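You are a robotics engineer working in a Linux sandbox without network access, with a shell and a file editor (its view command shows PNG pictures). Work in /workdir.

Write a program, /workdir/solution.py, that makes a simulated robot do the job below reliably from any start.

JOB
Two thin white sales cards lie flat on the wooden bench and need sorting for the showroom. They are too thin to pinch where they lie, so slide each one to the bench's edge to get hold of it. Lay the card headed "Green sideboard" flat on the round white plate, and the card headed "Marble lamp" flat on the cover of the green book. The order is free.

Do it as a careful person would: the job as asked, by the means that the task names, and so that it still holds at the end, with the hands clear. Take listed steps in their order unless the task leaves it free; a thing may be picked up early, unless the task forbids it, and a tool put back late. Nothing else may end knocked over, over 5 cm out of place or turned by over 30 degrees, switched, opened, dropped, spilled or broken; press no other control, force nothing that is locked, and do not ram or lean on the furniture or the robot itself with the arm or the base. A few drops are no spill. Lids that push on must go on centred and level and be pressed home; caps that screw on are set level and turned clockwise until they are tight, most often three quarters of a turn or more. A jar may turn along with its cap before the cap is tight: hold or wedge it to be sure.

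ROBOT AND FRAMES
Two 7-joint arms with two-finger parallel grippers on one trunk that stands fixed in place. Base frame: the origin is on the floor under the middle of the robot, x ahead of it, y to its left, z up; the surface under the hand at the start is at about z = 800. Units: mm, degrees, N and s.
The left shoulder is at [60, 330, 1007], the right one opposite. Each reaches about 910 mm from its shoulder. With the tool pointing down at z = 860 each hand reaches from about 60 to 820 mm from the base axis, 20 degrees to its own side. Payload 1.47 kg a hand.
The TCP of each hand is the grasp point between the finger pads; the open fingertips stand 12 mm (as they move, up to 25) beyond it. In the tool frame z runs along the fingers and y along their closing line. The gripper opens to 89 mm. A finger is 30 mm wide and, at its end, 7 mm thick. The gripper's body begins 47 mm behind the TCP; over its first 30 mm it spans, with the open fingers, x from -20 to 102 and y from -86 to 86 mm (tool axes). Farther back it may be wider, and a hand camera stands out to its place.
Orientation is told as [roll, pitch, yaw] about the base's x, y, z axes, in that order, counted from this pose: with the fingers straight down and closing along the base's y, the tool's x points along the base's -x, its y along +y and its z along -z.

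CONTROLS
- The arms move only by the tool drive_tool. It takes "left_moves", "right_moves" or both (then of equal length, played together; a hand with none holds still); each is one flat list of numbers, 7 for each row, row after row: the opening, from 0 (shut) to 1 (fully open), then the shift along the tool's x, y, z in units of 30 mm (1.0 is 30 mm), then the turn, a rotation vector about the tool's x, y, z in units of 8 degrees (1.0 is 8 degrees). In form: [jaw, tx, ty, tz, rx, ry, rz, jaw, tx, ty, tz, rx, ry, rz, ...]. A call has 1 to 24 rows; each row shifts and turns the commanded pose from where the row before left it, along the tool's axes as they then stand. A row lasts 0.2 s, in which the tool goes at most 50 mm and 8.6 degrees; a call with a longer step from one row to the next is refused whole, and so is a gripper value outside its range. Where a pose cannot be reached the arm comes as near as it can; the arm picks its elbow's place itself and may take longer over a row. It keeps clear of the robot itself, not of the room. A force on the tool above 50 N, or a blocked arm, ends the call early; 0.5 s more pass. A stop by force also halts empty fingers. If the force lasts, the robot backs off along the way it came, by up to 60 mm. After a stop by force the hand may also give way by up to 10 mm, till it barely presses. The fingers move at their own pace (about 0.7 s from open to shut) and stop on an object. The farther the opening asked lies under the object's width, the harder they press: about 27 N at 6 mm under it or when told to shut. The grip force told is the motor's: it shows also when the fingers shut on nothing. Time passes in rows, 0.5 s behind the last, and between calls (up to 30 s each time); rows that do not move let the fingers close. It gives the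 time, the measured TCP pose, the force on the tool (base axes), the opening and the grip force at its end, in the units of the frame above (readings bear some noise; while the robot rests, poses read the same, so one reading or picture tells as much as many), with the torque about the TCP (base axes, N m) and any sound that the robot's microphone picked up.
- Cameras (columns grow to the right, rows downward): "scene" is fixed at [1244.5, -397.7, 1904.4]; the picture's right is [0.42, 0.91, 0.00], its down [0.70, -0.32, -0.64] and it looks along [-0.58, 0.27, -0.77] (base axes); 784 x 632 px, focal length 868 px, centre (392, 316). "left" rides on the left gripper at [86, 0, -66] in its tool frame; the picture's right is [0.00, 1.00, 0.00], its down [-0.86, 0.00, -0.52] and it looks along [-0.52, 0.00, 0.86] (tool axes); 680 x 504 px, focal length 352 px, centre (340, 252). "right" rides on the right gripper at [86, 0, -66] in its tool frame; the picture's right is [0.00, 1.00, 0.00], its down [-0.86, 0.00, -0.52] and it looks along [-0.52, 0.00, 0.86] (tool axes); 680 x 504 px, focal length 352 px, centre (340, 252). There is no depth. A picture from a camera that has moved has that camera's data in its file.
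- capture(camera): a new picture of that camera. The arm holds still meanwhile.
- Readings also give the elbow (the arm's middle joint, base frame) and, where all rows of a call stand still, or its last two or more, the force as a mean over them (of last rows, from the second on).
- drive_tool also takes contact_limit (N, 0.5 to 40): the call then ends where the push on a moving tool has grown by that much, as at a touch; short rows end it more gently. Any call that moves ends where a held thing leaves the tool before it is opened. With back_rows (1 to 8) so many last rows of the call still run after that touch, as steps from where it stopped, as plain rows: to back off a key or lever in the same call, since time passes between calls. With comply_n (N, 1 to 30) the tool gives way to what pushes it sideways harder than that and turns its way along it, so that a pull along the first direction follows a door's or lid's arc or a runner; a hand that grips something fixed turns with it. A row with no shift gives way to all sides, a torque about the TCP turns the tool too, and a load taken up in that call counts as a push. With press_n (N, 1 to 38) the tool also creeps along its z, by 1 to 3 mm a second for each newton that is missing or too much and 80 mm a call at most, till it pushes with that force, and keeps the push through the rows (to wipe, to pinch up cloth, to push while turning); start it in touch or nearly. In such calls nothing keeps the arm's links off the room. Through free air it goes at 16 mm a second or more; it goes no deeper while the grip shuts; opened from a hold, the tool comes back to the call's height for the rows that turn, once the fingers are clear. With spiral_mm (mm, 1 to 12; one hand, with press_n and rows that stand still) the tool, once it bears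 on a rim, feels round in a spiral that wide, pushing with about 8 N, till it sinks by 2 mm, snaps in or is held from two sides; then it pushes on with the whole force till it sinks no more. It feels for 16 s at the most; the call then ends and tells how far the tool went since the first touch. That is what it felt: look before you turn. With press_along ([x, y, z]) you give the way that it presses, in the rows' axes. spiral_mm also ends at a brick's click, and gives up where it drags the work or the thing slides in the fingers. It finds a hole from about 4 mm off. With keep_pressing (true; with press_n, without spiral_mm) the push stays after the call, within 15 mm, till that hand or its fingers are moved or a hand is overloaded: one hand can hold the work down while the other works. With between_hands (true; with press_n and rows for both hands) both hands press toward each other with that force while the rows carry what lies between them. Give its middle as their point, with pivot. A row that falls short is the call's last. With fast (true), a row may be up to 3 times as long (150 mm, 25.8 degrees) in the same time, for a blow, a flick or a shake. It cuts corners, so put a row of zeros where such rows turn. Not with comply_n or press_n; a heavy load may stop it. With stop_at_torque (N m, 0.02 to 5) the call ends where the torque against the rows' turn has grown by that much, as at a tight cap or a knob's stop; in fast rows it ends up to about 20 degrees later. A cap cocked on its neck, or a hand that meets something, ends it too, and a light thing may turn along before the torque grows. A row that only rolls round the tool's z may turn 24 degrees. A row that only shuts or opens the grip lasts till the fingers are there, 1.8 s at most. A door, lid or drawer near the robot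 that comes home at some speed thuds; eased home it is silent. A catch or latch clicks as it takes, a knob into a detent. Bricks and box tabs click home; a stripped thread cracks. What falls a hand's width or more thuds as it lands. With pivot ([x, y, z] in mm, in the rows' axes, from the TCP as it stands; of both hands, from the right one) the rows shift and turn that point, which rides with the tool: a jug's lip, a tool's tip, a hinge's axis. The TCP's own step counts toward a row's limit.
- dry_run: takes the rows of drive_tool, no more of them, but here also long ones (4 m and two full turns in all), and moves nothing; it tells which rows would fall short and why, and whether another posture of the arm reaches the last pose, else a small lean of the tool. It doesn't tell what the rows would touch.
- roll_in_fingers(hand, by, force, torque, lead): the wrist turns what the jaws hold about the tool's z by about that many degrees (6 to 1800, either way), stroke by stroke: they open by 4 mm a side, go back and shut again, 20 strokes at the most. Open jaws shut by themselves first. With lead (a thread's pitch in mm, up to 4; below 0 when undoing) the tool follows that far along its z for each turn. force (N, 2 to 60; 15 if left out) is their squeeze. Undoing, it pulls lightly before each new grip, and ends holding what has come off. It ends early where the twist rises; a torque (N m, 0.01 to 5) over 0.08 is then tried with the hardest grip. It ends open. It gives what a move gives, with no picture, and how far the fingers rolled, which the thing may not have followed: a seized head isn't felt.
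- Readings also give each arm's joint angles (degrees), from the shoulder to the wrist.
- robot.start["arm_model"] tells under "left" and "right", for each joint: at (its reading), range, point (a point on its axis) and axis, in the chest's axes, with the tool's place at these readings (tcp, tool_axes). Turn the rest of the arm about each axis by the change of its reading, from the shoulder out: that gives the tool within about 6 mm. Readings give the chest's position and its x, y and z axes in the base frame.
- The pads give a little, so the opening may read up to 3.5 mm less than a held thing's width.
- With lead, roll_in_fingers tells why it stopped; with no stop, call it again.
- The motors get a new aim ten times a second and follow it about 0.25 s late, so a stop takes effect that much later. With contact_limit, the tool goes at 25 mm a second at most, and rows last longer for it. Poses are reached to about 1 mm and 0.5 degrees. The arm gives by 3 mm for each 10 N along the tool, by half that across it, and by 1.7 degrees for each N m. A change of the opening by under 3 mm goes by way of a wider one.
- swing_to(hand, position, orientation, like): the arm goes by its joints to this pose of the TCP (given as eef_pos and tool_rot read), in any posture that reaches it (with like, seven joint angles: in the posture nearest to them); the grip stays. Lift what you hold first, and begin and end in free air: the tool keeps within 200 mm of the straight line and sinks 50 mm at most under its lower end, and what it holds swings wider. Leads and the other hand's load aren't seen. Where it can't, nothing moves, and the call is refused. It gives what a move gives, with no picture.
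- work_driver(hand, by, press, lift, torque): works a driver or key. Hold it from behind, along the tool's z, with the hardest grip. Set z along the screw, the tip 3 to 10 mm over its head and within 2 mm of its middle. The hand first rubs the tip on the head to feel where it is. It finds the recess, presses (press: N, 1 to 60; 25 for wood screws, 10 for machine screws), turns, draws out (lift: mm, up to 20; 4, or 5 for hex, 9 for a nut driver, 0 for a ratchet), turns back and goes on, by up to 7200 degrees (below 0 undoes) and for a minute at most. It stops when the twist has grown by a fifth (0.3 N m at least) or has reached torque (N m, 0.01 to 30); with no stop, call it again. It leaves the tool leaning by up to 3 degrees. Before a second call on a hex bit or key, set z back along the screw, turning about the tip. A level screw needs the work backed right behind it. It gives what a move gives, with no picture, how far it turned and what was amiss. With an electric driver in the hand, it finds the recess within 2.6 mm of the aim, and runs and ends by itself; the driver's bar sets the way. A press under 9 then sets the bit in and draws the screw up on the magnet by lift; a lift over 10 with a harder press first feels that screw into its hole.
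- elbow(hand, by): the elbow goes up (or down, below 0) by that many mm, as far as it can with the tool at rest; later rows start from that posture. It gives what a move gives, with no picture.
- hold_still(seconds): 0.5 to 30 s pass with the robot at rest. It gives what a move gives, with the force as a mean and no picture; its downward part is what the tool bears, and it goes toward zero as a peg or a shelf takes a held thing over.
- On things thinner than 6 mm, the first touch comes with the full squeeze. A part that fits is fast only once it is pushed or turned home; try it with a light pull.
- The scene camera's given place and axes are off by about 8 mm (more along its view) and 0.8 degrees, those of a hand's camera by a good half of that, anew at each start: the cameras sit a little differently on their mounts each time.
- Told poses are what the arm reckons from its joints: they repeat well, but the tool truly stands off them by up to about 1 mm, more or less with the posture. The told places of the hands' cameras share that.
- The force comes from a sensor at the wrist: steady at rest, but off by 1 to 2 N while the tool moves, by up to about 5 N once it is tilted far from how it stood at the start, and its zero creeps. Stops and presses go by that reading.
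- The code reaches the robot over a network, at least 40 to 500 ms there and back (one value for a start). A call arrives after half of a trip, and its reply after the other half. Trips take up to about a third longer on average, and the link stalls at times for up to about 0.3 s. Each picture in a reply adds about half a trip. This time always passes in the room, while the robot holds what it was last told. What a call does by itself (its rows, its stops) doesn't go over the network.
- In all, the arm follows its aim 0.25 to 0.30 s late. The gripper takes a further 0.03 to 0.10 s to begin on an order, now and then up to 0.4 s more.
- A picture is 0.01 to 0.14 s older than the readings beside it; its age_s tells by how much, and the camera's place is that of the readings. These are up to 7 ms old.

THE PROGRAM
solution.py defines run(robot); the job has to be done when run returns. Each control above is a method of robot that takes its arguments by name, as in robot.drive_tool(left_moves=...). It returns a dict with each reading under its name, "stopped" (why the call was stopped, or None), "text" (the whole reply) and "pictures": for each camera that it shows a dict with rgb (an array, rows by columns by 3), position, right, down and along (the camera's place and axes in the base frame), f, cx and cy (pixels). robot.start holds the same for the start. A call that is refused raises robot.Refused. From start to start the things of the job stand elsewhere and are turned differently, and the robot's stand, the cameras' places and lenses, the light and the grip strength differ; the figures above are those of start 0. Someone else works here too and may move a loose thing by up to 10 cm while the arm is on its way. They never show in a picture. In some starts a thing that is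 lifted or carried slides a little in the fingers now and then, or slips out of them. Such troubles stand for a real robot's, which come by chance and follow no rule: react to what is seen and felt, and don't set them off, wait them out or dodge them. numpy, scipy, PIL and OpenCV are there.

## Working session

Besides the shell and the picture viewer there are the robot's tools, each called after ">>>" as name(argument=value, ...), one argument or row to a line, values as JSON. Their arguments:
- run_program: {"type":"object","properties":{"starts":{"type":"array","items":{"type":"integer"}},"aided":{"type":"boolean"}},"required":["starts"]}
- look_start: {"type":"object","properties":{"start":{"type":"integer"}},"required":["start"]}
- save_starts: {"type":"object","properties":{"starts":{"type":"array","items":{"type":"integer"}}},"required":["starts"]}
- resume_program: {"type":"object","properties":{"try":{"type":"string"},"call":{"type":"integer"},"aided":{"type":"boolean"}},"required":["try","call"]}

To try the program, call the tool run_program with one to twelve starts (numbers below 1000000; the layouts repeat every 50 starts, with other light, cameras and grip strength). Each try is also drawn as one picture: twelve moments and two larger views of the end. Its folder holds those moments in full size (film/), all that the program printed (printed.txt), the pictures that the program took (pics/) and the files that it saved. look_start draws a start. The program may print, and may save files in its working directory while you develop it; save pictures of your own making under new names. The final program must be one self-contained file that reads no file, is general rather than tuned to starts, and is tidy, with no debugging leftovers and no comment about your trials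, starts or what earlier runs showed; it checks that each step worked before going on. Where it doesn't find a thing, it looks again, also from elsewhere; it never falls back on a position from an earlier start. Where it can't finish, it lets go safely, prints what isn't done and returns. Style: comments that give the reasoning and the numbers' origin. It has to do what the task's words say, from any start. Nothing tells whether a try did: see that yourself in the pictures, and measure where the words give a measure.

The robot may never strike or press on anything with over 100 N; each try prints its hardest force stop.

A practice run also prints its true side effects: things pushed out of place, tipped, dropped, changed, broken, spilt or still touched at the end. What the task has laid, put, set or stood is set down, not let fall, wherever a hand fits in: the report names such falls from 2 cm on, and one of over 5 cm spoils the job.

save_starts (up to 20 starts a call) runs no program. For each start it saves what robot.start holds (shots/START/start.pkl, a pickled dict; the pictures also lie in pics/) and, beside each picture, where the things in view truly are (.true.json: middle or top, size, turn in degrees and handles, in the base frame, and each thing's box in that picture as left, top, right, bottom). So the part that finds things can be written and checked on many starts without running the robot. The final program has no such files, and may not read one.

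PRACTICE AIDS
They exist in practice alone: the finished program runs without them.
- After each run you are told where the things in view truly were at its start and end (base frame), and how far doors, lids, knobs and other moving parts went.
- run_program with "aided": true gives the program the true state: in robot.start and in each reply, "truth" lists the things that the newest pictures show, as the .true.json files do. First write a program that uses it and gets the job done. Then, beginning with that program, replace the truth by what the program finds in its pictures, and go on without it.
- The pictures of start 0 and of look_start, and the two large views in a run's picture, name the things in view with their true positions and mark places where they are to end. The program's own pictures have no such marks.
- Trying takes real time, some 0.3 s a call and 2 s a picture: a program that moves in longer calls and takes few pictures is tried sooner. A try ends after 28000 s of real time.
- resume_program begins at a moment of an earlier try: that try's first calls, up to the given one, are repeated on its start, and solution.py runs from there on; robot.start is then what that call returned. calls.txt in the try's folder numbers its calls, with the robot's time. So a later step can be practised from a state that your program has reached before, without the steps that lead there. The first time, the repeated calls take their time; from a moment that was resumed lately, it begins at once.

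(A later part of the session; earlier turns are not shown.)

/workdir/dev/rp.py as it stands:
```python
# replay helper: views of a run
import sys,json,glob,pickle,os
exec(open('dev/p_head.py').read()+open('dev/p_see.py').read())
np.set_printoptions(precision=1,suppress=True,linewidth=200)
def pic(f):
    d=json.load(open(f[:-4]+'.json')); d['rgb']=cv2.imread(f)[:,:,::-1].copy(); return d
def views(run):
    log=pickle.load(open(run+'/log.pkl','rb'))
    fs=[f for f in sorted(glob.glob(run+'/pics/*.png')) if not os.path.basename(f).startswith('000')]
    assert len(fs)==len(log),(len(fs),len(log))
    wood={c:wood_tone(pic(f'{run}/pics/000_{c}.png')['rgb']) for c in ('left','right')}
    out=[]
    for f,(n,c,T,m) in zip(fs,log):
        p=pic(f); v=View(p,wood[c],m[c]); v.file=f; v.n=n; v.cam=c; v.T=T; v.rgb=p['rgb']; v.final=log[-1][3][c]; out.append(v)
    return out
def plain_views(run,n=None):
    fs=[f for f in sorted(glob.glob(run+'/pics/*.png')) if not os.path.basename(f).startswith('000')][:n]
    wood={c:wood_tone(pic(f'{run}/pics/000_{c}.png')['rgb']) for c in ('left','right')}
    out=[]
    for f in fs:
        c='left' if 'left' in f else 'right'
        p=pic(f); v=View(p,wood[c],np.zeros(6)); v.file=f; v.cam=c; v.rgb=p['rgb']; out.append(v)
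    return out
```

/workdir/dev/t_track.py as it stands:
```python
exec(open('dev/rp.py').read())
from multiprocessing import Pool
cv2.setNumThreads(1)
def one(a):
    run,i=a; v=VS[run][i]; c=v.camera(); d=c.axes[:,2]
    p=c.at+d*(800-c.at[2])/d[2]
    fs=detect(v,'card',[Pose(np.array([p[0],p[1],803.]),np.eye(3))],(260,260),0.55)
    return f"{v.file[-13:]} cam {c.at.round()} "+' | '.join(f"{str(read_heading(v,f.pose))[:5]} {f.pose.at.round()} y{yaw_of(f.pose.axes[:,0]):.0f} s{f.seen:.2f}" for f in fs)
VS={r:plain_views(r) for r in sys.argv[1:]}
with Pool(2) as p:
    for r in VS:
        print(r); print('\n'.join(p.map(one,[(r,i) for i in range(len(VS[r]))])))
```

>>> run_program(
  starts=[32,33,34,35,36,37],
)

```text
start 32: the program ran to its end; ended at 324 s after 179 calls; force stops 0; side effects: none; picture: runs/050_start32/film.png
truly, at the start (base frame, mm): sideboard sales card middle [451.0, 101.0, 800.0], turned 61.0 degrees; side plate middle [795.0, 64.0, 810.0], turned 1.0 degrees; lamp sales card middle [416.0, -15.0, 800.0], turned 3.0 degrees; dark linen book middle [738.0, -171.0, 814.0], turned -103.0 degrees
truly, at the end (base frame, mm): sideboard sales card middle [791.0, 63.0, 809.0], turned 76.0 degrees; side plate middle [795.0, 64.0, 810.0], turned 1.0 degrees; lamp sales card middle [737.0, -171.0, 828.0], turned -14.0 degrees; dark linen book middle [738.0, -171.0, 814.0], turned -103.0 degrees
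truly, parts that move: left cabinet door turns from 0 (shut) to 100 (open) degrees: 0 at the start, 0 to 0 on the way, 0 at the end; ink pad lid turns from 0 (shut) to 175 (open) degrees: -0 at the start, -0 to -0 on the way, -0 at the end; right cabinet door turns from 0 (shut) to 100 (open) degrees: 0 at the start, 0 to 0 on the way, 0 at the end; kitchen scale tare button slides from 0 (shut) to 2 (open) mm: -0 at the start, -0 to -0 on the way, -0 at the end
Looking again: "Green sideboard" is not under the fingertips
"Green sideboard" lies on the plate.
"Marble lamp" lies on the book.

start 33: the program ran to its end; ended at 276 s after 165 calls; force stops 0; side effects: none; picture: runs/050_start33/film.png
truly, at the start (base frame, mm): sideboard sales card middle [465.0, 183.0, 800.0], turned -30.0 degrees; side plate middle [675.0, 63.0, 810.0], turned 88.0 degrees; lamp sales card middle [402.0, -102.0, 800.0], turned 27.0 degrees; dark linen book middle [664.0, -164.0, 814.0], turned -90.0 degrees; kitchen scale tare button middle [629.0, -465.0, 819.0], slid to -0.0 (shut 0.0, open 2.0); left cabinet door middle [856.0, 114.0, 1000.0], turned to 0.0 degrees (shut 0.0, open 100.0); kitchen scale middle [715.0, -410.0, 809.0], turned -90.0 degrees
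truly, at the end (base frame, mm): sideboard sales card middle [673.0, 62.0, 811.0], turned -18.0 degrees; side plate middle [675.0, 63.0, 810.0], turned 88.0 degrees; lamp sales card middle [664.0, -166.0, 828.0], turned -1.0 degrees; dark linen book middle [664.0, -164.0, 814.0], turned -90.0 degrees; kitchen scale tare button middle [629.0, -465.0, 819.0], slid to -0.0 (shut 0.0, open 2.0)
truly, parts that move: kitchen scale tare button slides from 0 (shut) to 2 (open) mm: -0 at the start, -0 to -0 on the way, -0 at the end; left cabinet door turns from 0 (shut) to 100 (open) degrees: 0 at the start, 0 to 0 on the way, 0 at the end; right cabinet door turns from 0 (shut) to 100 (open) degrees: 0 at the start, 0 to 0 on the way, 0 at the end; ink pad lid turns from 0 (shut) to 175 (open) degrees: -0 at the start, -0 to -0 on the way, -0 at the end
"Green sideboard" lies on the plate.
"Marble lamp" lies on the book.

start 34: the program ran to its end; ended at 354 s after 179 calls; force stops 0; side effects: none; picture: runs/050_start34/film.png
truly, at the start (base frame, mm): sideboard sales card middle [485.0, 186.0, 800.0], turned 75.0 degrees; side plate middle [799.0, 97.0, 810.0], turned 82.0 degrees; lamp sales card middle [444.0, -395.0, 800.0], turned -16.0 degrees; dark linen book middle [722.0, -191.0, 814.0], turned -133.0 degrees
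truly, at the end (base frame, mm): sideboard sales card middle [800.0, 96.0, 809.0], turned 95.0 degrees; side plate middle [799.0, 97.0, 810.0], turned 82.0 degrees; lamp sales card middle [720.0, -195.0, 828.0], turned -37.0 degrees; dark linen book middle [722.0, -191.0, 814.0], turned -133.0 degrees
truly, parts that move: ink pad lid turns from 0 (shut) to 175 (open) degrees: -0 at the start, -0 to -0 on the way, -0 at the end; left cabinet door turns from 0 (shut) to 100 (open) degrees: 0 at the start, 0 to 0 on the way, 0 at the end; right cabinet door turns from 0 (shut) to 100 (open) degrees: 0 at the start, 0 to 0 on the way, 0 at the end; kitchen scale tare button slides from 0 (shut) to 2 (open) mm: -0 at the start, -0 to -0 on the way, -0 at the end
"Green sideboard" lies on the plate.
"Marble lamp" lies on the book.

start 35: the program ran to its end; ended at 382 s after 220 calls; force stops 0; side effects: none; picture: runs/050_start35/film.png
truly, at the start (base frame, mm): sideboard sales card middle [499.0, 218.0, 800.0], turned -98.0 degrees; side plate middle [709.0, 154.0, 810.0], turned 76.0 degrees; lamp sales card middle [446.0, -267.0, 800.0], turned 170.0 degrees; dark linen book middle [689.0, -161.0, 814.0], turned 18.0 degrees; kitchen scale tare button middle [629.0, -465.0, 819.0], slid to -0.0 (shut 0.0, open 2.0); kitchen scale middle [715.0, -410.0, 809.0], turned -90.0 degrees; left cabinet door middle [856.0, 114.0, 1000.0], turned to 0.0 degrees (shut 0.0, open 100.0); right cabinet door middle [856.0, -115.0, 1000.0], turned to 0.0 degrees (shut 0.0, open 100.0)
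truly, at the end (base frame, mm): sideboard sales card middle [708.0, 154.0, 810.0], turned -77.0 degrees; side plate middle [709.0, 154.0, 810.0], turned 76.0 degrees; lamp sales card middle [688.0, -161.0, 828.0], turned 161.0 degrees; dark linen book middle [689.0, -161.0, 814.0], turned 18.0 degrees; kitchen scale tare button middle [629.0, -465.0, 819.0], slid to -0.0 (shut 0.0, open 2.0)
truly, parts that move: kitchen scale tare button slides from 0 (shut) to 2 (open) mm: -0 at the start, -0 to -0 on the way, -0 at the end; left cabinet door turns from 0 (shut) to 100 (open) degrees: 0 at the start, 0 to 0 on the way, 0 at the end; right cabinet door turns from 0 (shut) to 100 (open) degrees: 0 at the start, 0 to 0 on the way, 0 at the end; ink pad lid turns from 0 (shut) to 175 (open) degrees: -0 at the start, -0 to -0 on the way, -0 at the end
Looking again: "Marble lamp" is not under the fingertips
"Green sideboard" lies on the plate.
"Marble lamp" lies on the book.

start 36: the program ran to its end; ended at 296 s after 169 calls; force stops 0; side effects: none; picture: runs/050_start36/film.png
truly, at the start (base frame, mm): sideboard sales card middle [381.0, 267.0, 800.0], turned -129.0 degrees; side plate middle [755.0, 94.0, 810.0], turned -6.0 degrees; lamp sales card middle [454.0, -245.0, 800.0], turned 157.0 degrees; dark linen book middle [654.0, -150.0, 814.0], turned 126.0 degrees; left cabinet door middle [856.0, 114.0, 1000.0], turned to 0.0 degrees (shut 0.0, open 100.0); kitchen scale tare button middle [629.0, -465.0, 819.0], slid to -0.0 (shut 0.0, open 2.0); right cabinet door middle [856.0, -115.0, 1000.0], turned to 0.0 degrees (shut 0.0, open 100.0); kitchen scale middle [715.0, -410.0, 809.0], turned -90.0 degrees
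truly, at the end (base frame, mm): sideboard sales card middle [750.0, 94.0, 809.0], turned -111.0 degrees; side plate middle [755.0, 94.0, 810.0], turned -6.0 degrees; lamp sales card middle [652.0, -150.0, 828.0], turned 137.0 degrees; dark linen book middle [654.0, -150.0, 814.0], turned 126.0 degrees; kitchen scale tare button middle [629.0, -465.0, 819.0], slid to -0.0 (shut 0.0, open 2.0)
truly, parts that move: left cabinet door turns from 0 (shut) to 100 (open) degrees: 0 at the start, 0 to 0 on the way, 0 at the end; kitchen scale tare button slides from 0 (shut) to 2 (open) mm: -0 at the start, -0 to -0 on the way, -0 at the end; right cabinet door turns from 0 (shut) to 100 (open) degrees: 0 at the start, 0 to 0 on the way, 0 at the end; ink pad lid turns from 0 (shut) to 175 (open) degrees: -0 at the start, -0 to -0 on the way, -0 at the end
"Green sideboard" lies on the plate.
"Marble lamp" lies on the book.

start 37: the program ran to its end; ended at 279 s after 163 calls; force stops 0; side effects: none; picture: runs/050_start37/film.png
truly, at the start (base frame, mm): sideboard sales card middle [368.0, 83.0, 800.0], turned 61.0 degrees; side plate middle [601.0, 114.0, 810.0], turned 142.0 degrees; lamp sales card middle [348.0, -314.0, 800.0], turned -89.0 degrees; dark linen book middle [619.0, -166.0, 814.0], turned -124.0 degrees; kitchen scale tare button middle [629.0, -465.0, 819.0], slid to -0.0 (shut 0.0, open 2.0); left cabinet door middle [856.0, 114.0, 1000.0], turned to 0.0 degrees (shut 0.0, open 100.0); ink pad lid middle [707.0, 410.0, 814.0], turned to -0.0 degrees (shut 0.0, open 175.0); ink pad middle [708.0, 410.0, 806.0], turned -90.0 degrees; kitchen scale middle [715.0, -410.0, 809.0], turned -90.0 degrees
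truly, at the end (base frame, mm): sideboard sales card middle [603.0, 109.0, 809.0], turned 79.0 degrees; side plate middle [601.0, 114.0, 810.0], turned 142.0 degrees; lamp sales card middle [621.0, -167.0, 828.0], turned -118.0 degrees; dark linen book middle [619.0, -166.0, 814.0], turned -124.0 degrees; kitchen scale tare button middle [629.0, -465.0, 819.0], slid to -0.0 (shut 0.0, open 2.0)
truly, parts that move: kitchen scale tare button slides from 0 (shut) to 2 (open) mm: -0 at the start, -0 to -0 on the way, -0 at the end; left cabinet door turns from 0 (shut) to 100 (open) degrees: 0 at the start, 0 to 0 on the way, 0 at the end; ink pad lid turns from 0 (shut) to 175 (open) degrees: -0 at the start, -0 to -0 on the way, -0 at the end; right cabinet door turns from 0 (shut) to 100 (open) degrees: 0 at the start, 0 to 0 on the way, 0 at the end
"Green sideboard" lies on the plate.
"Marble lamp" lies on the book.
```

```bash
cd /workdir; cp solution.py dev/good_050.py
cat > dev/ends.py <<'E'
import sys,glob,cv2,numpy as np
tiles=[]
for r in sys.argv[1:]:
    im=cv2.imread(r+'/film.png')[600:1000,72:568].copy()
    cv2.putText(im,r.split('/')[1],(5,22),cv2.FONT_HERSHEY_SIMPLEX,0.7,(255,255,255),2); tiles.append(im)
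while len(tiles)%3: tiles.append(np.zeros_like(tiles[0]))
cv2.imwrite('dev/a.jpg',np.vstack([np.hstack(tiles[i:i+3]) for i in range(0,len(tiles),3)]))
E
python3 dev/ends.py runs/050_start3[2-7]
python3 - <<'E'
import cv2,glob,numpy as np
t=[]
for r in ('050_start33','048_start31'):
    for f in sorted(glob.glob(f'runs/{r}/pics/*.png'))[-2:]: t.append(cv2.imread(f)); print(f)
cv2.imwrite('dev/m1.jpg',np.vstack([np.hstack(t[:2]),np.hstack(t[2:])]))
E
```

```text
runs/050_start33/pics/192_left.png
runs/050_start33/pics/196_right.png
runs/048_start31/pics/223_left.png
runs/048_start31/pics/227_right.png
```

View /workdir/dev/a.jpg

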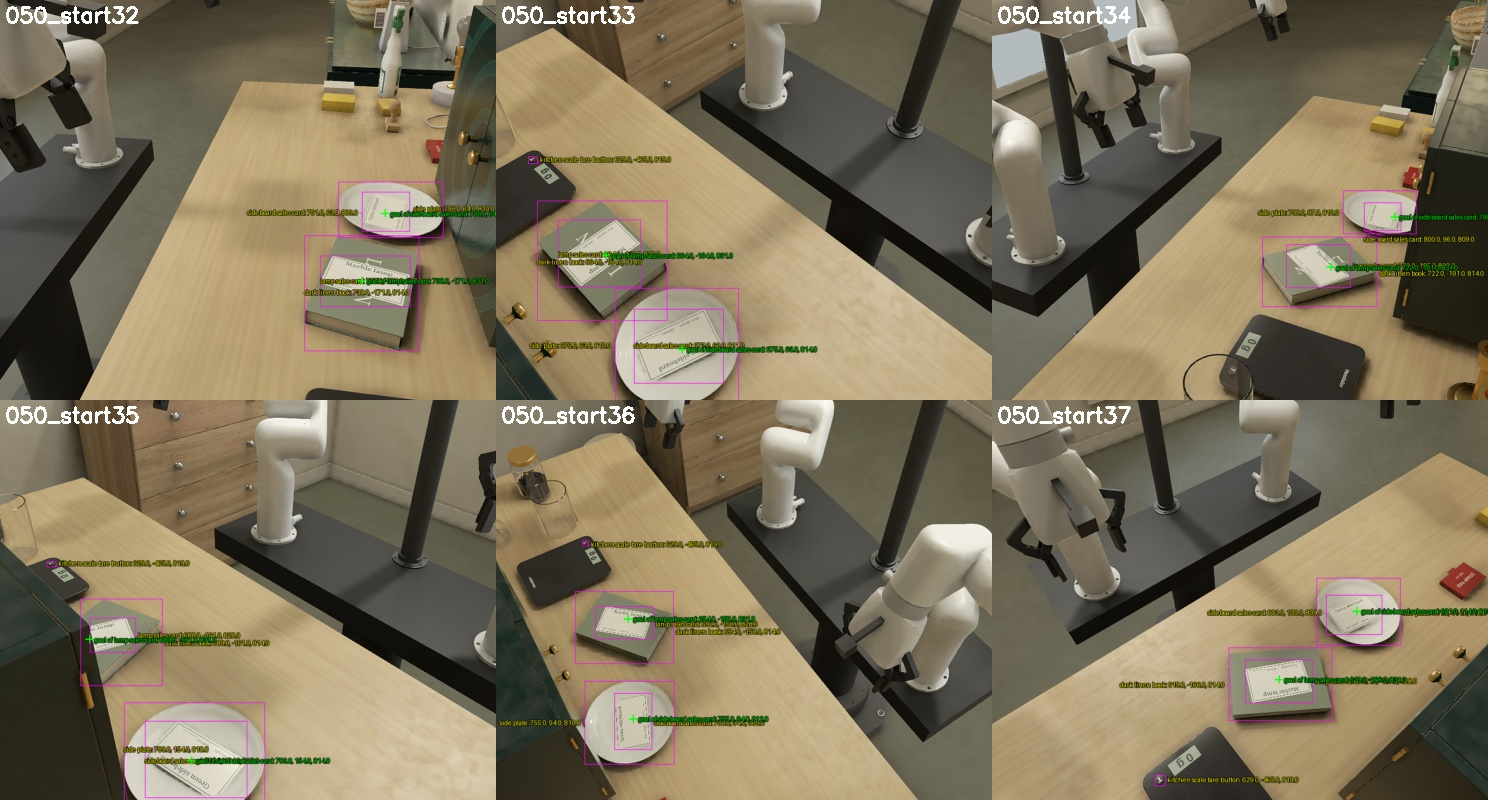

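View /workdir/dev/m1.jpg

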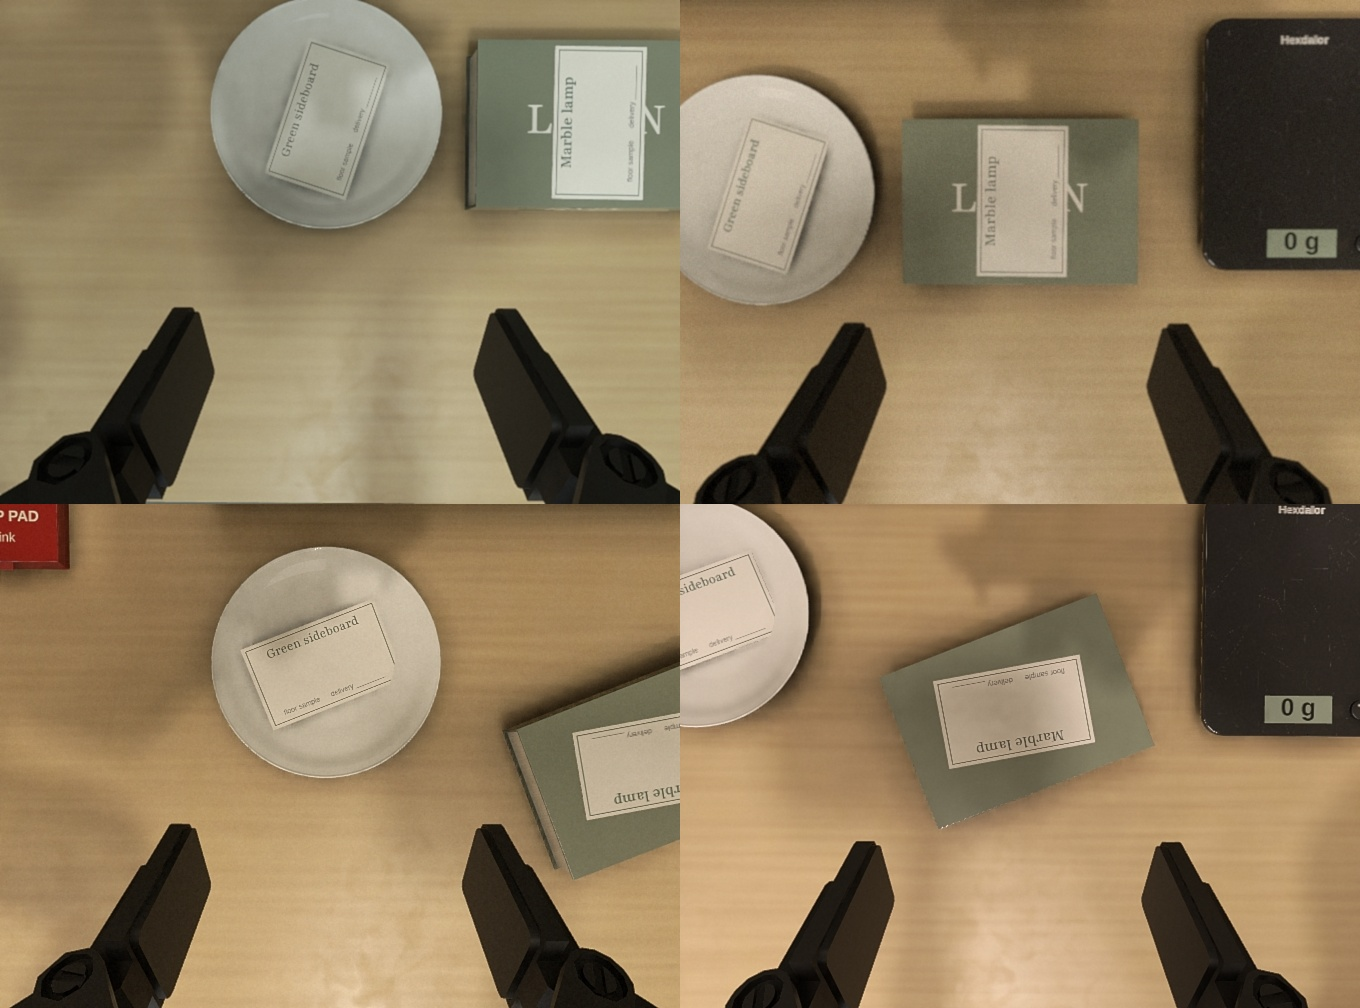

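>>> run_program(
  starts=[38,39,40,41,42,43],
)

```text
start 38: the program ran to its end; ended at 447 s after 270 calls; force stops 0; side effects: none; picture: runs/051_start38/film.png
truly, at the start (base frame, mm): sideboard sales card middle [383.0, 190.0, 800.0], turned 41.0 degrees; side plate middle [636.0, 126.0, 810.0], turned 52.0 degrees; lamp sales card middle [410.0, -15.0, 800.0], turned -53.0 degrees; dark linen book middle [531.0, -196.0, 814.0], turned 162.0 degrees; left cabinet door middle [806.0, 115.0, 1000.0], turned to 0.0 degrees (shut 0.0, open 100.0); kitchen scale tare button middle [579.0, -465.0, 819.0], slid to -0.0 (shut 0.0, open 2.0); right cabinet door middle [806.0, -115.0, 1000.0], turned to 0.0 degrees (shut 0.0, open 100.0); kitchen scale middle [665.0, -410.0, 809.0], turned -90.0 degrees; ink pad lid middle [748.0, 445.0, 814.0], turned to -0.0 degrees (shut 0.0, open 175.0); ink pad middle [749.0, 445.0, 806.0], turned -90.0 degrees
truly, at the end (base frame, mm): sideboard sales card middle [635.0, 124.0, 809.0], turned 58.0 degrees; side plate middle [636.0, 126.0, 810.0], turned 52.0 degrees; lamp sales card middle [531.0, -195.0, 828.0], turned -64.0 degrees; dark linen book middle [531.0, -196.0, 814.0], turned 162.0 degrees; kitchen scale tare button middle [579.0, -465.0, 819.0], slid to -0.0 (shut 0.0, open 2.0); glass candle holder middle [610.0, -590.0, 865.0], turned -90.0 degrees; kitchen scale middle [665.0, -410.0, 809.0], turned -90.0 degrees
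truly, parts that move: left cabinet door turns from 0 (shut) to 100 (open) degrees: 0 at the start, 0 to 0 on the way, 0 at the end; kitchen scale tare button slides from 0 (shut) to 2 (open) mm: -0 at the start, -0 to -0 on the way, -0 at the end; right cabinet door turns from 0 (shut) to 100 (open) degrees: 0 at the start, 0 to 0 on the way, 0 at the end; ink pad lid turns from 0 (shut) to 175 (open) degrees: -0 at the start, -0 to -0 on the way, -0 at the end
"Green sideboard" lies on the plate.
"Marble lamp" lies on the book.

start 39: the program ran to its end; ended at 439 s after 260 calls; force stops 0; side effects: none; picture: runs/051_start39/film.png
truly, at the start (base frame, mm): sideboard sales card middle [417.0, 38.0, 800.0], turned 81.0 degrees; side plate middle [808.0, 148.0, 810.0], turned 87.0 degrees; lamp sales card middle [442.0, -248.0, 800.0], turned 95.0 degrees; dark linen book middle [702.0, -138.0, 814.0], turned 38.0 degrees
truly, at the end (base frame, mm): sideboard sales card middle [805.0, 147.0, 809.0], turned 122.0 degrees; side plate middle [808.0, 148.0, 810.0], turned 87.0 degrees; lamp sales card middle [703.0, -142.0, 828.0], turned 49.0 degrees; dark linen book middle [702.0, -138.0, 814.0], turned 38.0 degrees
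truly, parts that move: left cabinet door turns from 0 (shut) to 100 (open) degrees: 0 at the start, 0 to 0 on the way, 0 at the end; ink pad lid turns from 0 (shut) to 175 (open) degrees: -0 at the start, -0 to -0 on the way, -0 at the end; right cabinet door turns from 0 (shut) to 100 (open) degrees: 0 at the start, 0 to 0 on the way, 0 at the end; kitchen scale tare button slides from 0 (shut) to 2 (open) mm: -0 at the start, -0 to -0 on the way, -0 at the end
Looking again: "Green sideboard" is no longer at the edge
Looking again: the card slipped out of the fingers
"Green sideboard" lies on the plate.
"Marble lamp" lies on the book.

start 40: the program ran to its end; ended at 393 s after 215 calls; force stops 0; side effects: none; picture: runs/051_start40/film.png
truly, at the start (base frame, mm): sideboard sales card middle [397.0, 75.0, 800.0], turned 88.0 degrees; side plate middle [669.0, 114.0, 810.0], turned -164.0 degrees; lamp sales card middle [535.0, -151.0, 800.0], turned -60.0 degrees; dark linen book middle [736.0, -253.0, 814.0], turned -172.0 degrees; kitchen scale tare button middle [629.0, -515.0, 819.0], slid to -0.0 (shut 0.0, open 2.0); kitchen scale middle [715.0, -460.0, 809.0], turned -90.0 degrees; right cabinet door middle [856.0, -165.0, 1000.0], turned to 0.0 degrees (shut 0.0, open 100.0); glass candle holder middle [660.0, -640.0, 865.0], turned -90.0 degrees; left cabinet door middle [856.0, 64.0, 1000.0], turned to 0.0 degrees (shut 0.0, open 100.0)
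truly, at the end (base frame, mm): sideboard sales card middle [671.0, 114.0, 810.0], turned 105.0 degrees; side plate middle [669.0, 114.0, 810.0], turned -164.0 degrees; lamp sales card middle [735.0, -251.0, 828.0], turned -88.0 degrees; dark linen book middle [736.0, -253.0, 814.0], turned -172.0 degrees; kitchen scale tare button middle [629.0, -515.0, 819.0], slid to -0.0 (shut 0.0, open 2.0)
truly, parts that move: kitchen scale tare button slides from 0 (shut) to 2 (open) mm: -0 at the start, -0 to -0 on the way, -0 at the end; right cabinet door turns from 0 (shut) to 100 (open) degrees: 0 at the start, 0 to 0 on the way, 0 at the end; left cabinet door turns from 0 (shut) to 100 (open) degrees: 0 at the start, 0 to 0 on the way, 0 at the end; ink pad lid turns from 0 (shut) to 175 (open) degrees: -0 at the start, -0 to -0 on the way, -0 at the end
Looking again: "Marble lamp" is not under the fingertips
"Green sideboard" lies on the plate.
"Marble lamp" lies on the book.

start 41: the program ran to its end; ended at 366 s after 173 calls; force stops 0; side effects: none; picture: runs/051_start41/film.png
truly, at the start (base frame, mm): sideboard sales card middle [471.0, -15.0, 800.0], turned -155.0 degrees; side plate middle [742.0, 356.0, 810.0], turned 109.0 degrees; lamp sales card middle [487.0, -262.0, 800.0], turned 89.0 degrees; dark linen book middle [781.0, -40.0, 814.0], turned -15.0 degrees; kitchen scale tare button middle [679.0, -465.0, 819.0], slid to -0.0 (shut 0.0, open 2.0)
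truly, at the end (base frame, mm): sideboard sales card middle [741.0, 355.0, 811.0], turned -118.0 degrees; side plate middle [742.0, 356.0, 810.0], turned 109.0 degrees; lamp sales card middle [784.0, -43.0, 828.0], turned 77.0 degrees; dark linen book middle [781.0, -40.0, 814.0], turned -15.0 degrees
truly, parts that move: kitchen scale tare button slides from 0 (shut) to 2 (open) mm: -0 at the start, -0 to -0 on the way, -0 at the end; left cabinet door turns from 0 (shut) to 100 (open) degrees: 0 at the start, 0 to 0 on the way, 0 at the end; ink pad lid turns from 0 (shut) to 175 (open) degrees: -0 at the start, -0 to -0 on the way, -0 at the end; right cabinet door turns from 0 (shut) to 100 (open) degrees: 0 at the start, 0 to 0 on the way, 0 at the end
"Green sideboard" lies on the plate.
"Marble lamp" lies on the book.

start 42: the program ran to its end; ended at 381 s after 202 calls; force stops 0; side effects: none; picture: runs/051_start42/film.png
truly, at the start (base frame, mm): sideboard sales card middle [382.0, 69.0, 800.0], turned -150.0 degrees; side plate middle [613.0, 238.0, 810.0], turned 150.0 degrees; lamp sales card middle [397.0, -268.0, 800.0], turned 103.0 degrees; dark linen book middle [658.0, -146.0, 814.0], turned 89.0 degrees; kitchen scale tare button middle [629.0, -515.0, 819.0], slid to -0.0 (shut 0.0, open 2.0); left cabinet door middle [856.0, 64.0, 1000.0], turned to 0.0 degrees (shut 0.0, open 100.0); right cabinet door middle [856.0, -165.0, 1000.0], turned to 0.0 degrees (shut 0.0, open 100.0)
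truly, at the end (base frame, mm): sideboard sales card middle [611.0, 239.0, 811.0], turned -124.0 degrees; side plate middle [613.0, 238.0, 810.0], turned 150.0 degrees; lamp sales card middle [660.0, -145.0, 828.0], turned 84.0 degrees; dark linen book middle [658.0, -146.0, 814.0], turned 89.0 degrees; kitchen scale tare button middle [629.0, -515.0, 819.0], slid to -0.0 (shut 0.0, open 2.0)
truly, parts that move: kitchen scale tare button slides from 0 (shut) to 2 (open) mm: -0 at the start, -0 to -0 on the way, -0 at the end; left cabinet door turns from 0 (shut) to 100 (open) degrees: 0 at the start, 0 to 0 on the way, 0 at the end; right cabinet door turns from 0 (shut) to 100 (open) degrees: 0 at the start, 0 to 0 on the way, 0 at the end; ink pad lid turns from 0 (shut) to 175 (open) degrees: -0 at the start, -0 to -0 on the way, -0 at the end
Looking again: "Green sideboard" is no longer at the edge
"Green sideboard" lies on the plate.
"Marble lamp" lies on the book.

start 43: the program ran to its end; ended at 303 s after 173 calls; force stops 0; side effects: none; picture: runs/051_start43/film.png
truly, at the start (base frame, mm): sideboard sales card middle [459.0, 249.0, 800.0], turned -70.0 degrees; side plate middle [689.0, 160.0, 810.0], turned -165.0 degrees; lamp sales card middle [455.0, -225.0, 800.0], turned -81.0 degrees; dark linen book middle [730.0, -152.0, 814.0], turned -161.0 degrees; kitchen scale tare button middle [629.0, -465.0, 819.0], slid to -0.0 (shut 0.0, open 2.0); right cabinet door middle [856.0, -115.0, 1000.0], turned to 0.0 degrees (shut 0.0, open 100.0); kitchen scale middle [715.0, -410.0, 809.0], turned -90.0 degrees; left cabinet door middle [856.0, 114.0, 1000.0], turned to 0.0 degrees (shut 0.0, open 100.0)
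truly, at the end (base frame, mm): sideboard sales card middle [686.0, 159.0, 809.0], turned -51.0 degrees; side plate middle [689.0, 160.0, 810.0], turned -165.0 degrees; lamp sales card middle [730.0, -153.0, 828.0], turned -127.0 degrees; dark linen book middle [730.0, -152.0, 814.0], turned -161.0 degrees; kitchen scale tare button middle [629.0, -465.0, 819.0], slid to -0.0 (shut 0.0, open 2.0)
truly, parts that move: kitchen scale tare button slides from 0 (shut) to 2 (open) mm: -0 at the start, -0 to -0 on the way, -0 at the end; right cabinet door turns from 0 (shut) to 100 (open) degrees: 0 at the start, 0 to 0 on the way, 0 at the end; left cabinet door turns from 0 (shut) to 100 (open) degrees: 0 at the start, 0 to 0 on the way, 0 at the end; ink pad lid turns from 0 (shut) to 175 (open) degrees: -0 at the start, -0 to -0 on the way, -0 at the end
"Green sideboard" lies on the plate.
"Marble lamp" lies on the book.
```

```bash
cd /workdir; timeout 560 python3 dev/t_track.py runs/051_start38 runs/051_start39 | cut -c1-170; python3 dev/ends.py runs/051_start*
```

```text
runs/051_start38
/009_left.png cam [ 381.  150. 1140.] Marbl [411. -13. 809.] y127 s1.00 | Green [384. 190. 808.] y41 s1.00
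014_right.png cam [ 382. -151. 1142.] Marbl [410. -25. 806.] y127 s1.00
/019_left.png cam [ 621.  231. 1140.] 
024_right.png cam [ 619. -132. 1141.] 
028_right.png cam [ 491. -208. 1120.] Marbl [411. -26. 808.] y127 s0.79
/033_left.png cam [ 349.  206. 1130.] Green [384. 191. 808.] y40 s1.00 | Marbl [410. -12. 809.] y127 s1.00
/036_left.png cam [ 482.  218. 1000.] Green [388. 190. 807.] y40 s0.96 | Marbl [417. -10. 810.] y127 s0.62
/040_left.png cam [ 430.  100. 1000.] Green [385. 188. 806.] y41 s1.00
045_right.png cam [ 382.  -40. 1130.] Marbl [415. -21. 805.] y127 s1.00 | Green [388. 182. 805.] y41 s1.00
048_right.png cam [ 426.   85. 1001.] Marbl [418. -13. 804.] y127 s1.00
052_right.png cam [ 511.  -11. 1000.] Marbl [414. -23. 804.] y127 s1.00 | None [385. 182. 802.] y40 s0.63
/058_left.png cam [ 346.  191. 1121.] Green [384. 191. 808.] y41 s1.00 | Marbl [411. -12. 809.] y127 s1.00
063_right.png cam [ 492. -205. 1119.] Marbl [412. -26. 808.] y127 s0.79
/068_left.png cam [ 598.  128. 1120.] None [385. 190. 805.] y41 s0.63
/071_left.png cam [ 321.  106. 1079.] Green [383. 189. 808.] y41 s1.00 | Marbl [410. -13. 808.] y127 s0.92
/075_left.png cam [ 385.  191. 1019.] Green [384. 190. 807.] y41 s1.00
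/079_left.png cam [483. 191. 891.] None [387. 189. 805.] y41 s0.79
/086_left.png cam [428. 130. 891.] None [334. 129. 805.] y41 s0.79
/091_left.png cam [396. 105. 891.] None [302. 104. 805.] y41 s0.79
102_right.png cam [ 298.   37. 1132.] Green [306.  99. 807.] y41 s1.00 | Marbl [415. -19. 808.] y127 s0.99
108_right.png cam [ 298.   37. 1131.] Marbl [416. -19. 807.] y127 s0.99 | None [358.  98. 809.] y41 s0.67
115_right.png cam [ 574.   35. 1260.] Marbl [414. -23. 791.] y127 s0.79 | None [660. 128. 831.] y61 s0.73
/128_left.png cam [ 529.  107. 1120.] None [634. 119. 808.] y58 s0.81 | Marbl [413. -15. 807.] y127 s0.69
133_right.png cam [ 373.  -13. 1120.] Marbl [410. -25. 806.] y127 s1.00
136_right.png cam [ 491. -196. 1120.] Marbl [412. -26. 808.] y127 s0.76
/141_left.png cam [ 598.  125. 1040.] None [632. 121. 816.] y58 s0.81
145_right.png cam [ 321. -106. 1078.] Marbl [410. -24. 804.] y127 s0.91
149_right.png cam [ 411.  -20. 1022.] Marbl [412. -25. 805.] y127 s1.00
152_right.png cam [509. -18. 891.] Marbl [414. -24. 803.] y127 s0.81
158_right.png cam [446. -63. 891.] Marbl [356. -64. 803.] y126 s0.81
164_right.png cam [ 382. -108.  891.] Marbl [ 292. -109.  803.] y127 s0.82
/175_left.png cam [ 295.  -34. 1132.] Marbl [290. -99. 808.] y126 s1.00
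/181_left.png cam [ 295.  -34. 1132.] 
/188_left.png cam [ 482.  -98. 1260.] Marbl [ 536. -198.  852.] y120 s0.78
200_right.png cam [ 435. -196. 1119.] Marbl [ 532. -195.  824.] y116 s0.85
/204_left.png cam [ 596.  127. 1122.] Green [635. 125. 817.] y58 s0.79
209_right.png cam [ 532. -191. 1020.] None [ 532. -211.  797.] y116 s0.71
212_right.png cam [ 616. -148.  919.] 
215_right.png cam [ 620. -163.  918.] 
218_right.png cam [ 622. -156.  918.] 
223_right.png cam [ 623. -171.  919.] 
227_right.png cam [ 621. -155.  919.] 
231_right.png cam [ 628. -169.  919.] 
235_right.png cam [ 623. -156.  919.] 
239_right.png cam [ 618. -163.  919.] 
242_right.png cam [ 622. -156.  919.] 
246_right.png cam [ 624. -169.  919.] None [ 522. -190.  818.] y124 s0.56
250_right.png cam [ 622. -155.  919.] 
255_right.png cam [ 630. -170.  919.] 
259_right.png cam [ 623. -155.  919.] 
263_right.png cam [ 632. -169.  918.] 
267_right.png cam [ 624. -155.  919.] 
272_right.png cam [ 632. -170.  919.] 
276_right.png cam [ 625. -154.  918.] 
279_right.png cam [ 620. -162.  918.] 
284_right.png cam [ 490. -197. 1120.] None [ 541. -219.  795.] y116 s0.70
/289_left.png cam [ 597.  126. 1120.] Green [636. 125. 817.] y58 s0.79
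293_right.png cam [ 536. -203. 1020.] None [ 528. -204.  797.] y116 s0.69
296_right.png cam [ 658. -237.  920.] 
299_right.png cam [ 652. -230.  918.] 
305_right.png cam [ 493. -198. 1121.] None [ 534. -212.  805.] y116 s0.67
/309_left.png cam [ 597.  125. 1120.] 
runs/051_start39
/009_left.png cam [ 381.  150. 1141.] Green [418.  43. 813.] y82 s1.00
014_right.png cam [ 381. -150. 1139.] Marbl [ 447. -247.  805.] y95 s1.00 | Green [422.  36. 803.] y81 s1.00
/019_left.png cam [ 619.  230. 1141.] 
024_right.png cam [ 622. -130. 1140.] 
/029_left.png cam [ 388.   68. 1130.] Green [420.  41. 811.] y82 s1.00
/032_left.png cam [ 519.   46. 1002.] Green [423.  42. 808.] y81 s1.00
/036_left.png cam [436. -55. 999.] Green [422.  33. 810.] y82 s1.00
041_right.png cam [ 410. -255. 1131.] Marbl [ 447. -247.  802.] y95 s1.00
044_right.png cam [ 511. -167. 1002.] Marbl [ 445. -244.  799.] y95 s1.00
048_right.png cam [ 536. -292. 1002.] Marbl [ 447. -249.  799.] y96 s1.00
/053_left.png cam [ 377.   44. 1122.] Green [418.  42. 811.] y82 s1.00
058_right.png cam [ 408. -247. 1121.] Marbl [ 447. -248.  803.] y95 s1.00
061_right.png cam [ 670. -138. 1121.] 
/066_left.png cam [ 767.  154. 1122.] 
/070_left.png cam [ 419.  104. 1078.] Green [419.  43. 812.] y82 s1.00
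/073_left.png cam [ 418.   39. 1020.] Green [418.  42. 809.] y82 s1.00
/077_left.png cam [514.  40. 891.] 
/082_left.png cam [483. 105. 891.] None [388. 104. 808.] y80 s0.59
094_right.png cam [ 388.   42. 1132.] Green [433.  77. 804.] y81 s1.00
/103_left.png cam [ 348.  103. 1118.] Green [429.  78. 811.] y82 s1.00
107_right.png cam [ 403. -248. 1121.] Marbl [ 448. -247.  803.] y95 s1.00
111_right.png cam [ 665. -138. 1121.] 
/116_left.png cam [ 768.  150. 1120.] 
/119_left.png cam [ 420.  106. 1081.] Green [430.  78. 811.] y82 s1.00
/122_left.png cam [ 428.   75. 1020.] Green [430.  77. 810.] y82 s1.00
/126_left.png cam [526.  76. 892.] Green [434.  77. 808.] y82 s0.88
/134_left.png cam [481. 104. 891.] None [387. 104. 809.] y80 s0.58
146_right.png cam [ 387.   43. 1132.] Green [390. 105. 804.] y82 s1.00
152_right.png cam [ 387.   43. 1132.] None [446. 106. 809.] y82 s0.61
/162_left.png cam [ 549.  135. 1119.] Green [502. 129. 810.] y102 s1.00
166_right.png cam [ 404. -246. 1120.] Marbl [ 447. -248.  802.] y95 s1.00
169_right.png cam [ 663. -137. 1121.] 
/174_left.png cam [ 770.  152. 1121.] 
/177_left.png cam [ 418.  104. 1080.] Green [501. 129. 811.] y102 s1.00
/180_left.png cam [ 501.  126. 1020.] Green [501. 129. 810.] y102 s1.00
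/184_left.png cam [597. 125. 891.] Green [505. 128. 808.] y102 s0.87
/190_left.png cam [521. 111. 891.] Green [433. 114. 808.] y102 s0.88
/194_left.png cam [476. 106. 891.] 
204_right.png cam [ 387.   46. 1132.] Green [389. 109. 804.] y101 s1.00
210_right.png cam [ 386.   46. 1132.] None [447. 110. 807.] y102 s0.61
217_right.png cam [ 734.   70. 1260.] 
/229_left.png cam [ 731.  132. 1120.] Green [803. 148. 827.] y122 s0.76
233_right.png cam [ 403. -247. 1121.] Marbl [ 447. -247.  802.] y95 s1.00
236_right.png cam [ 665. -137. 1120.] 
239_right.png cam [ 419. -123. 1080.] Marbl [ 447. -246.  805.] y95 s1.00
243_right.png cam [ 443. -247. 1020.] Marbl [ 447. -247.  801.] y95 s1.00
246_right.png cam [ 541. -248.  891.] None [ 448. -246.  798.] y95 s0.83
252_right.png cam [ 505. -174.  891.] Marbl [ 415. -175.  798.] y95 s0.84
258_right.png cam [ 496. -150.  890.] Marbl [ 403. -150.  798.] y95 s0.83
262_right.png cam [ 481. -118.  890.] Marbl [ 391. -119.  799.] y96 s0.65
/271_left.png cam [ 387.  -59. 1132.] Marbl [ 388. -118.  813.] y96 s1.00
/277_left.png cam [ 387.  -59. 1132.] None [ 447. -116.  799.] y96 s0.66
/283_left.png cam [ 632.  -49. 1262.] None [ 732. -140.  783.] y50 s0.75
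295_right.png cam [ 634. -109. 1120.] Marbl [ 710. -142.  824.] y49 s0.81
/299_left.png cam [ 765.  149. 1121.] Green [806. 152. 820.] y122 s0.93
```

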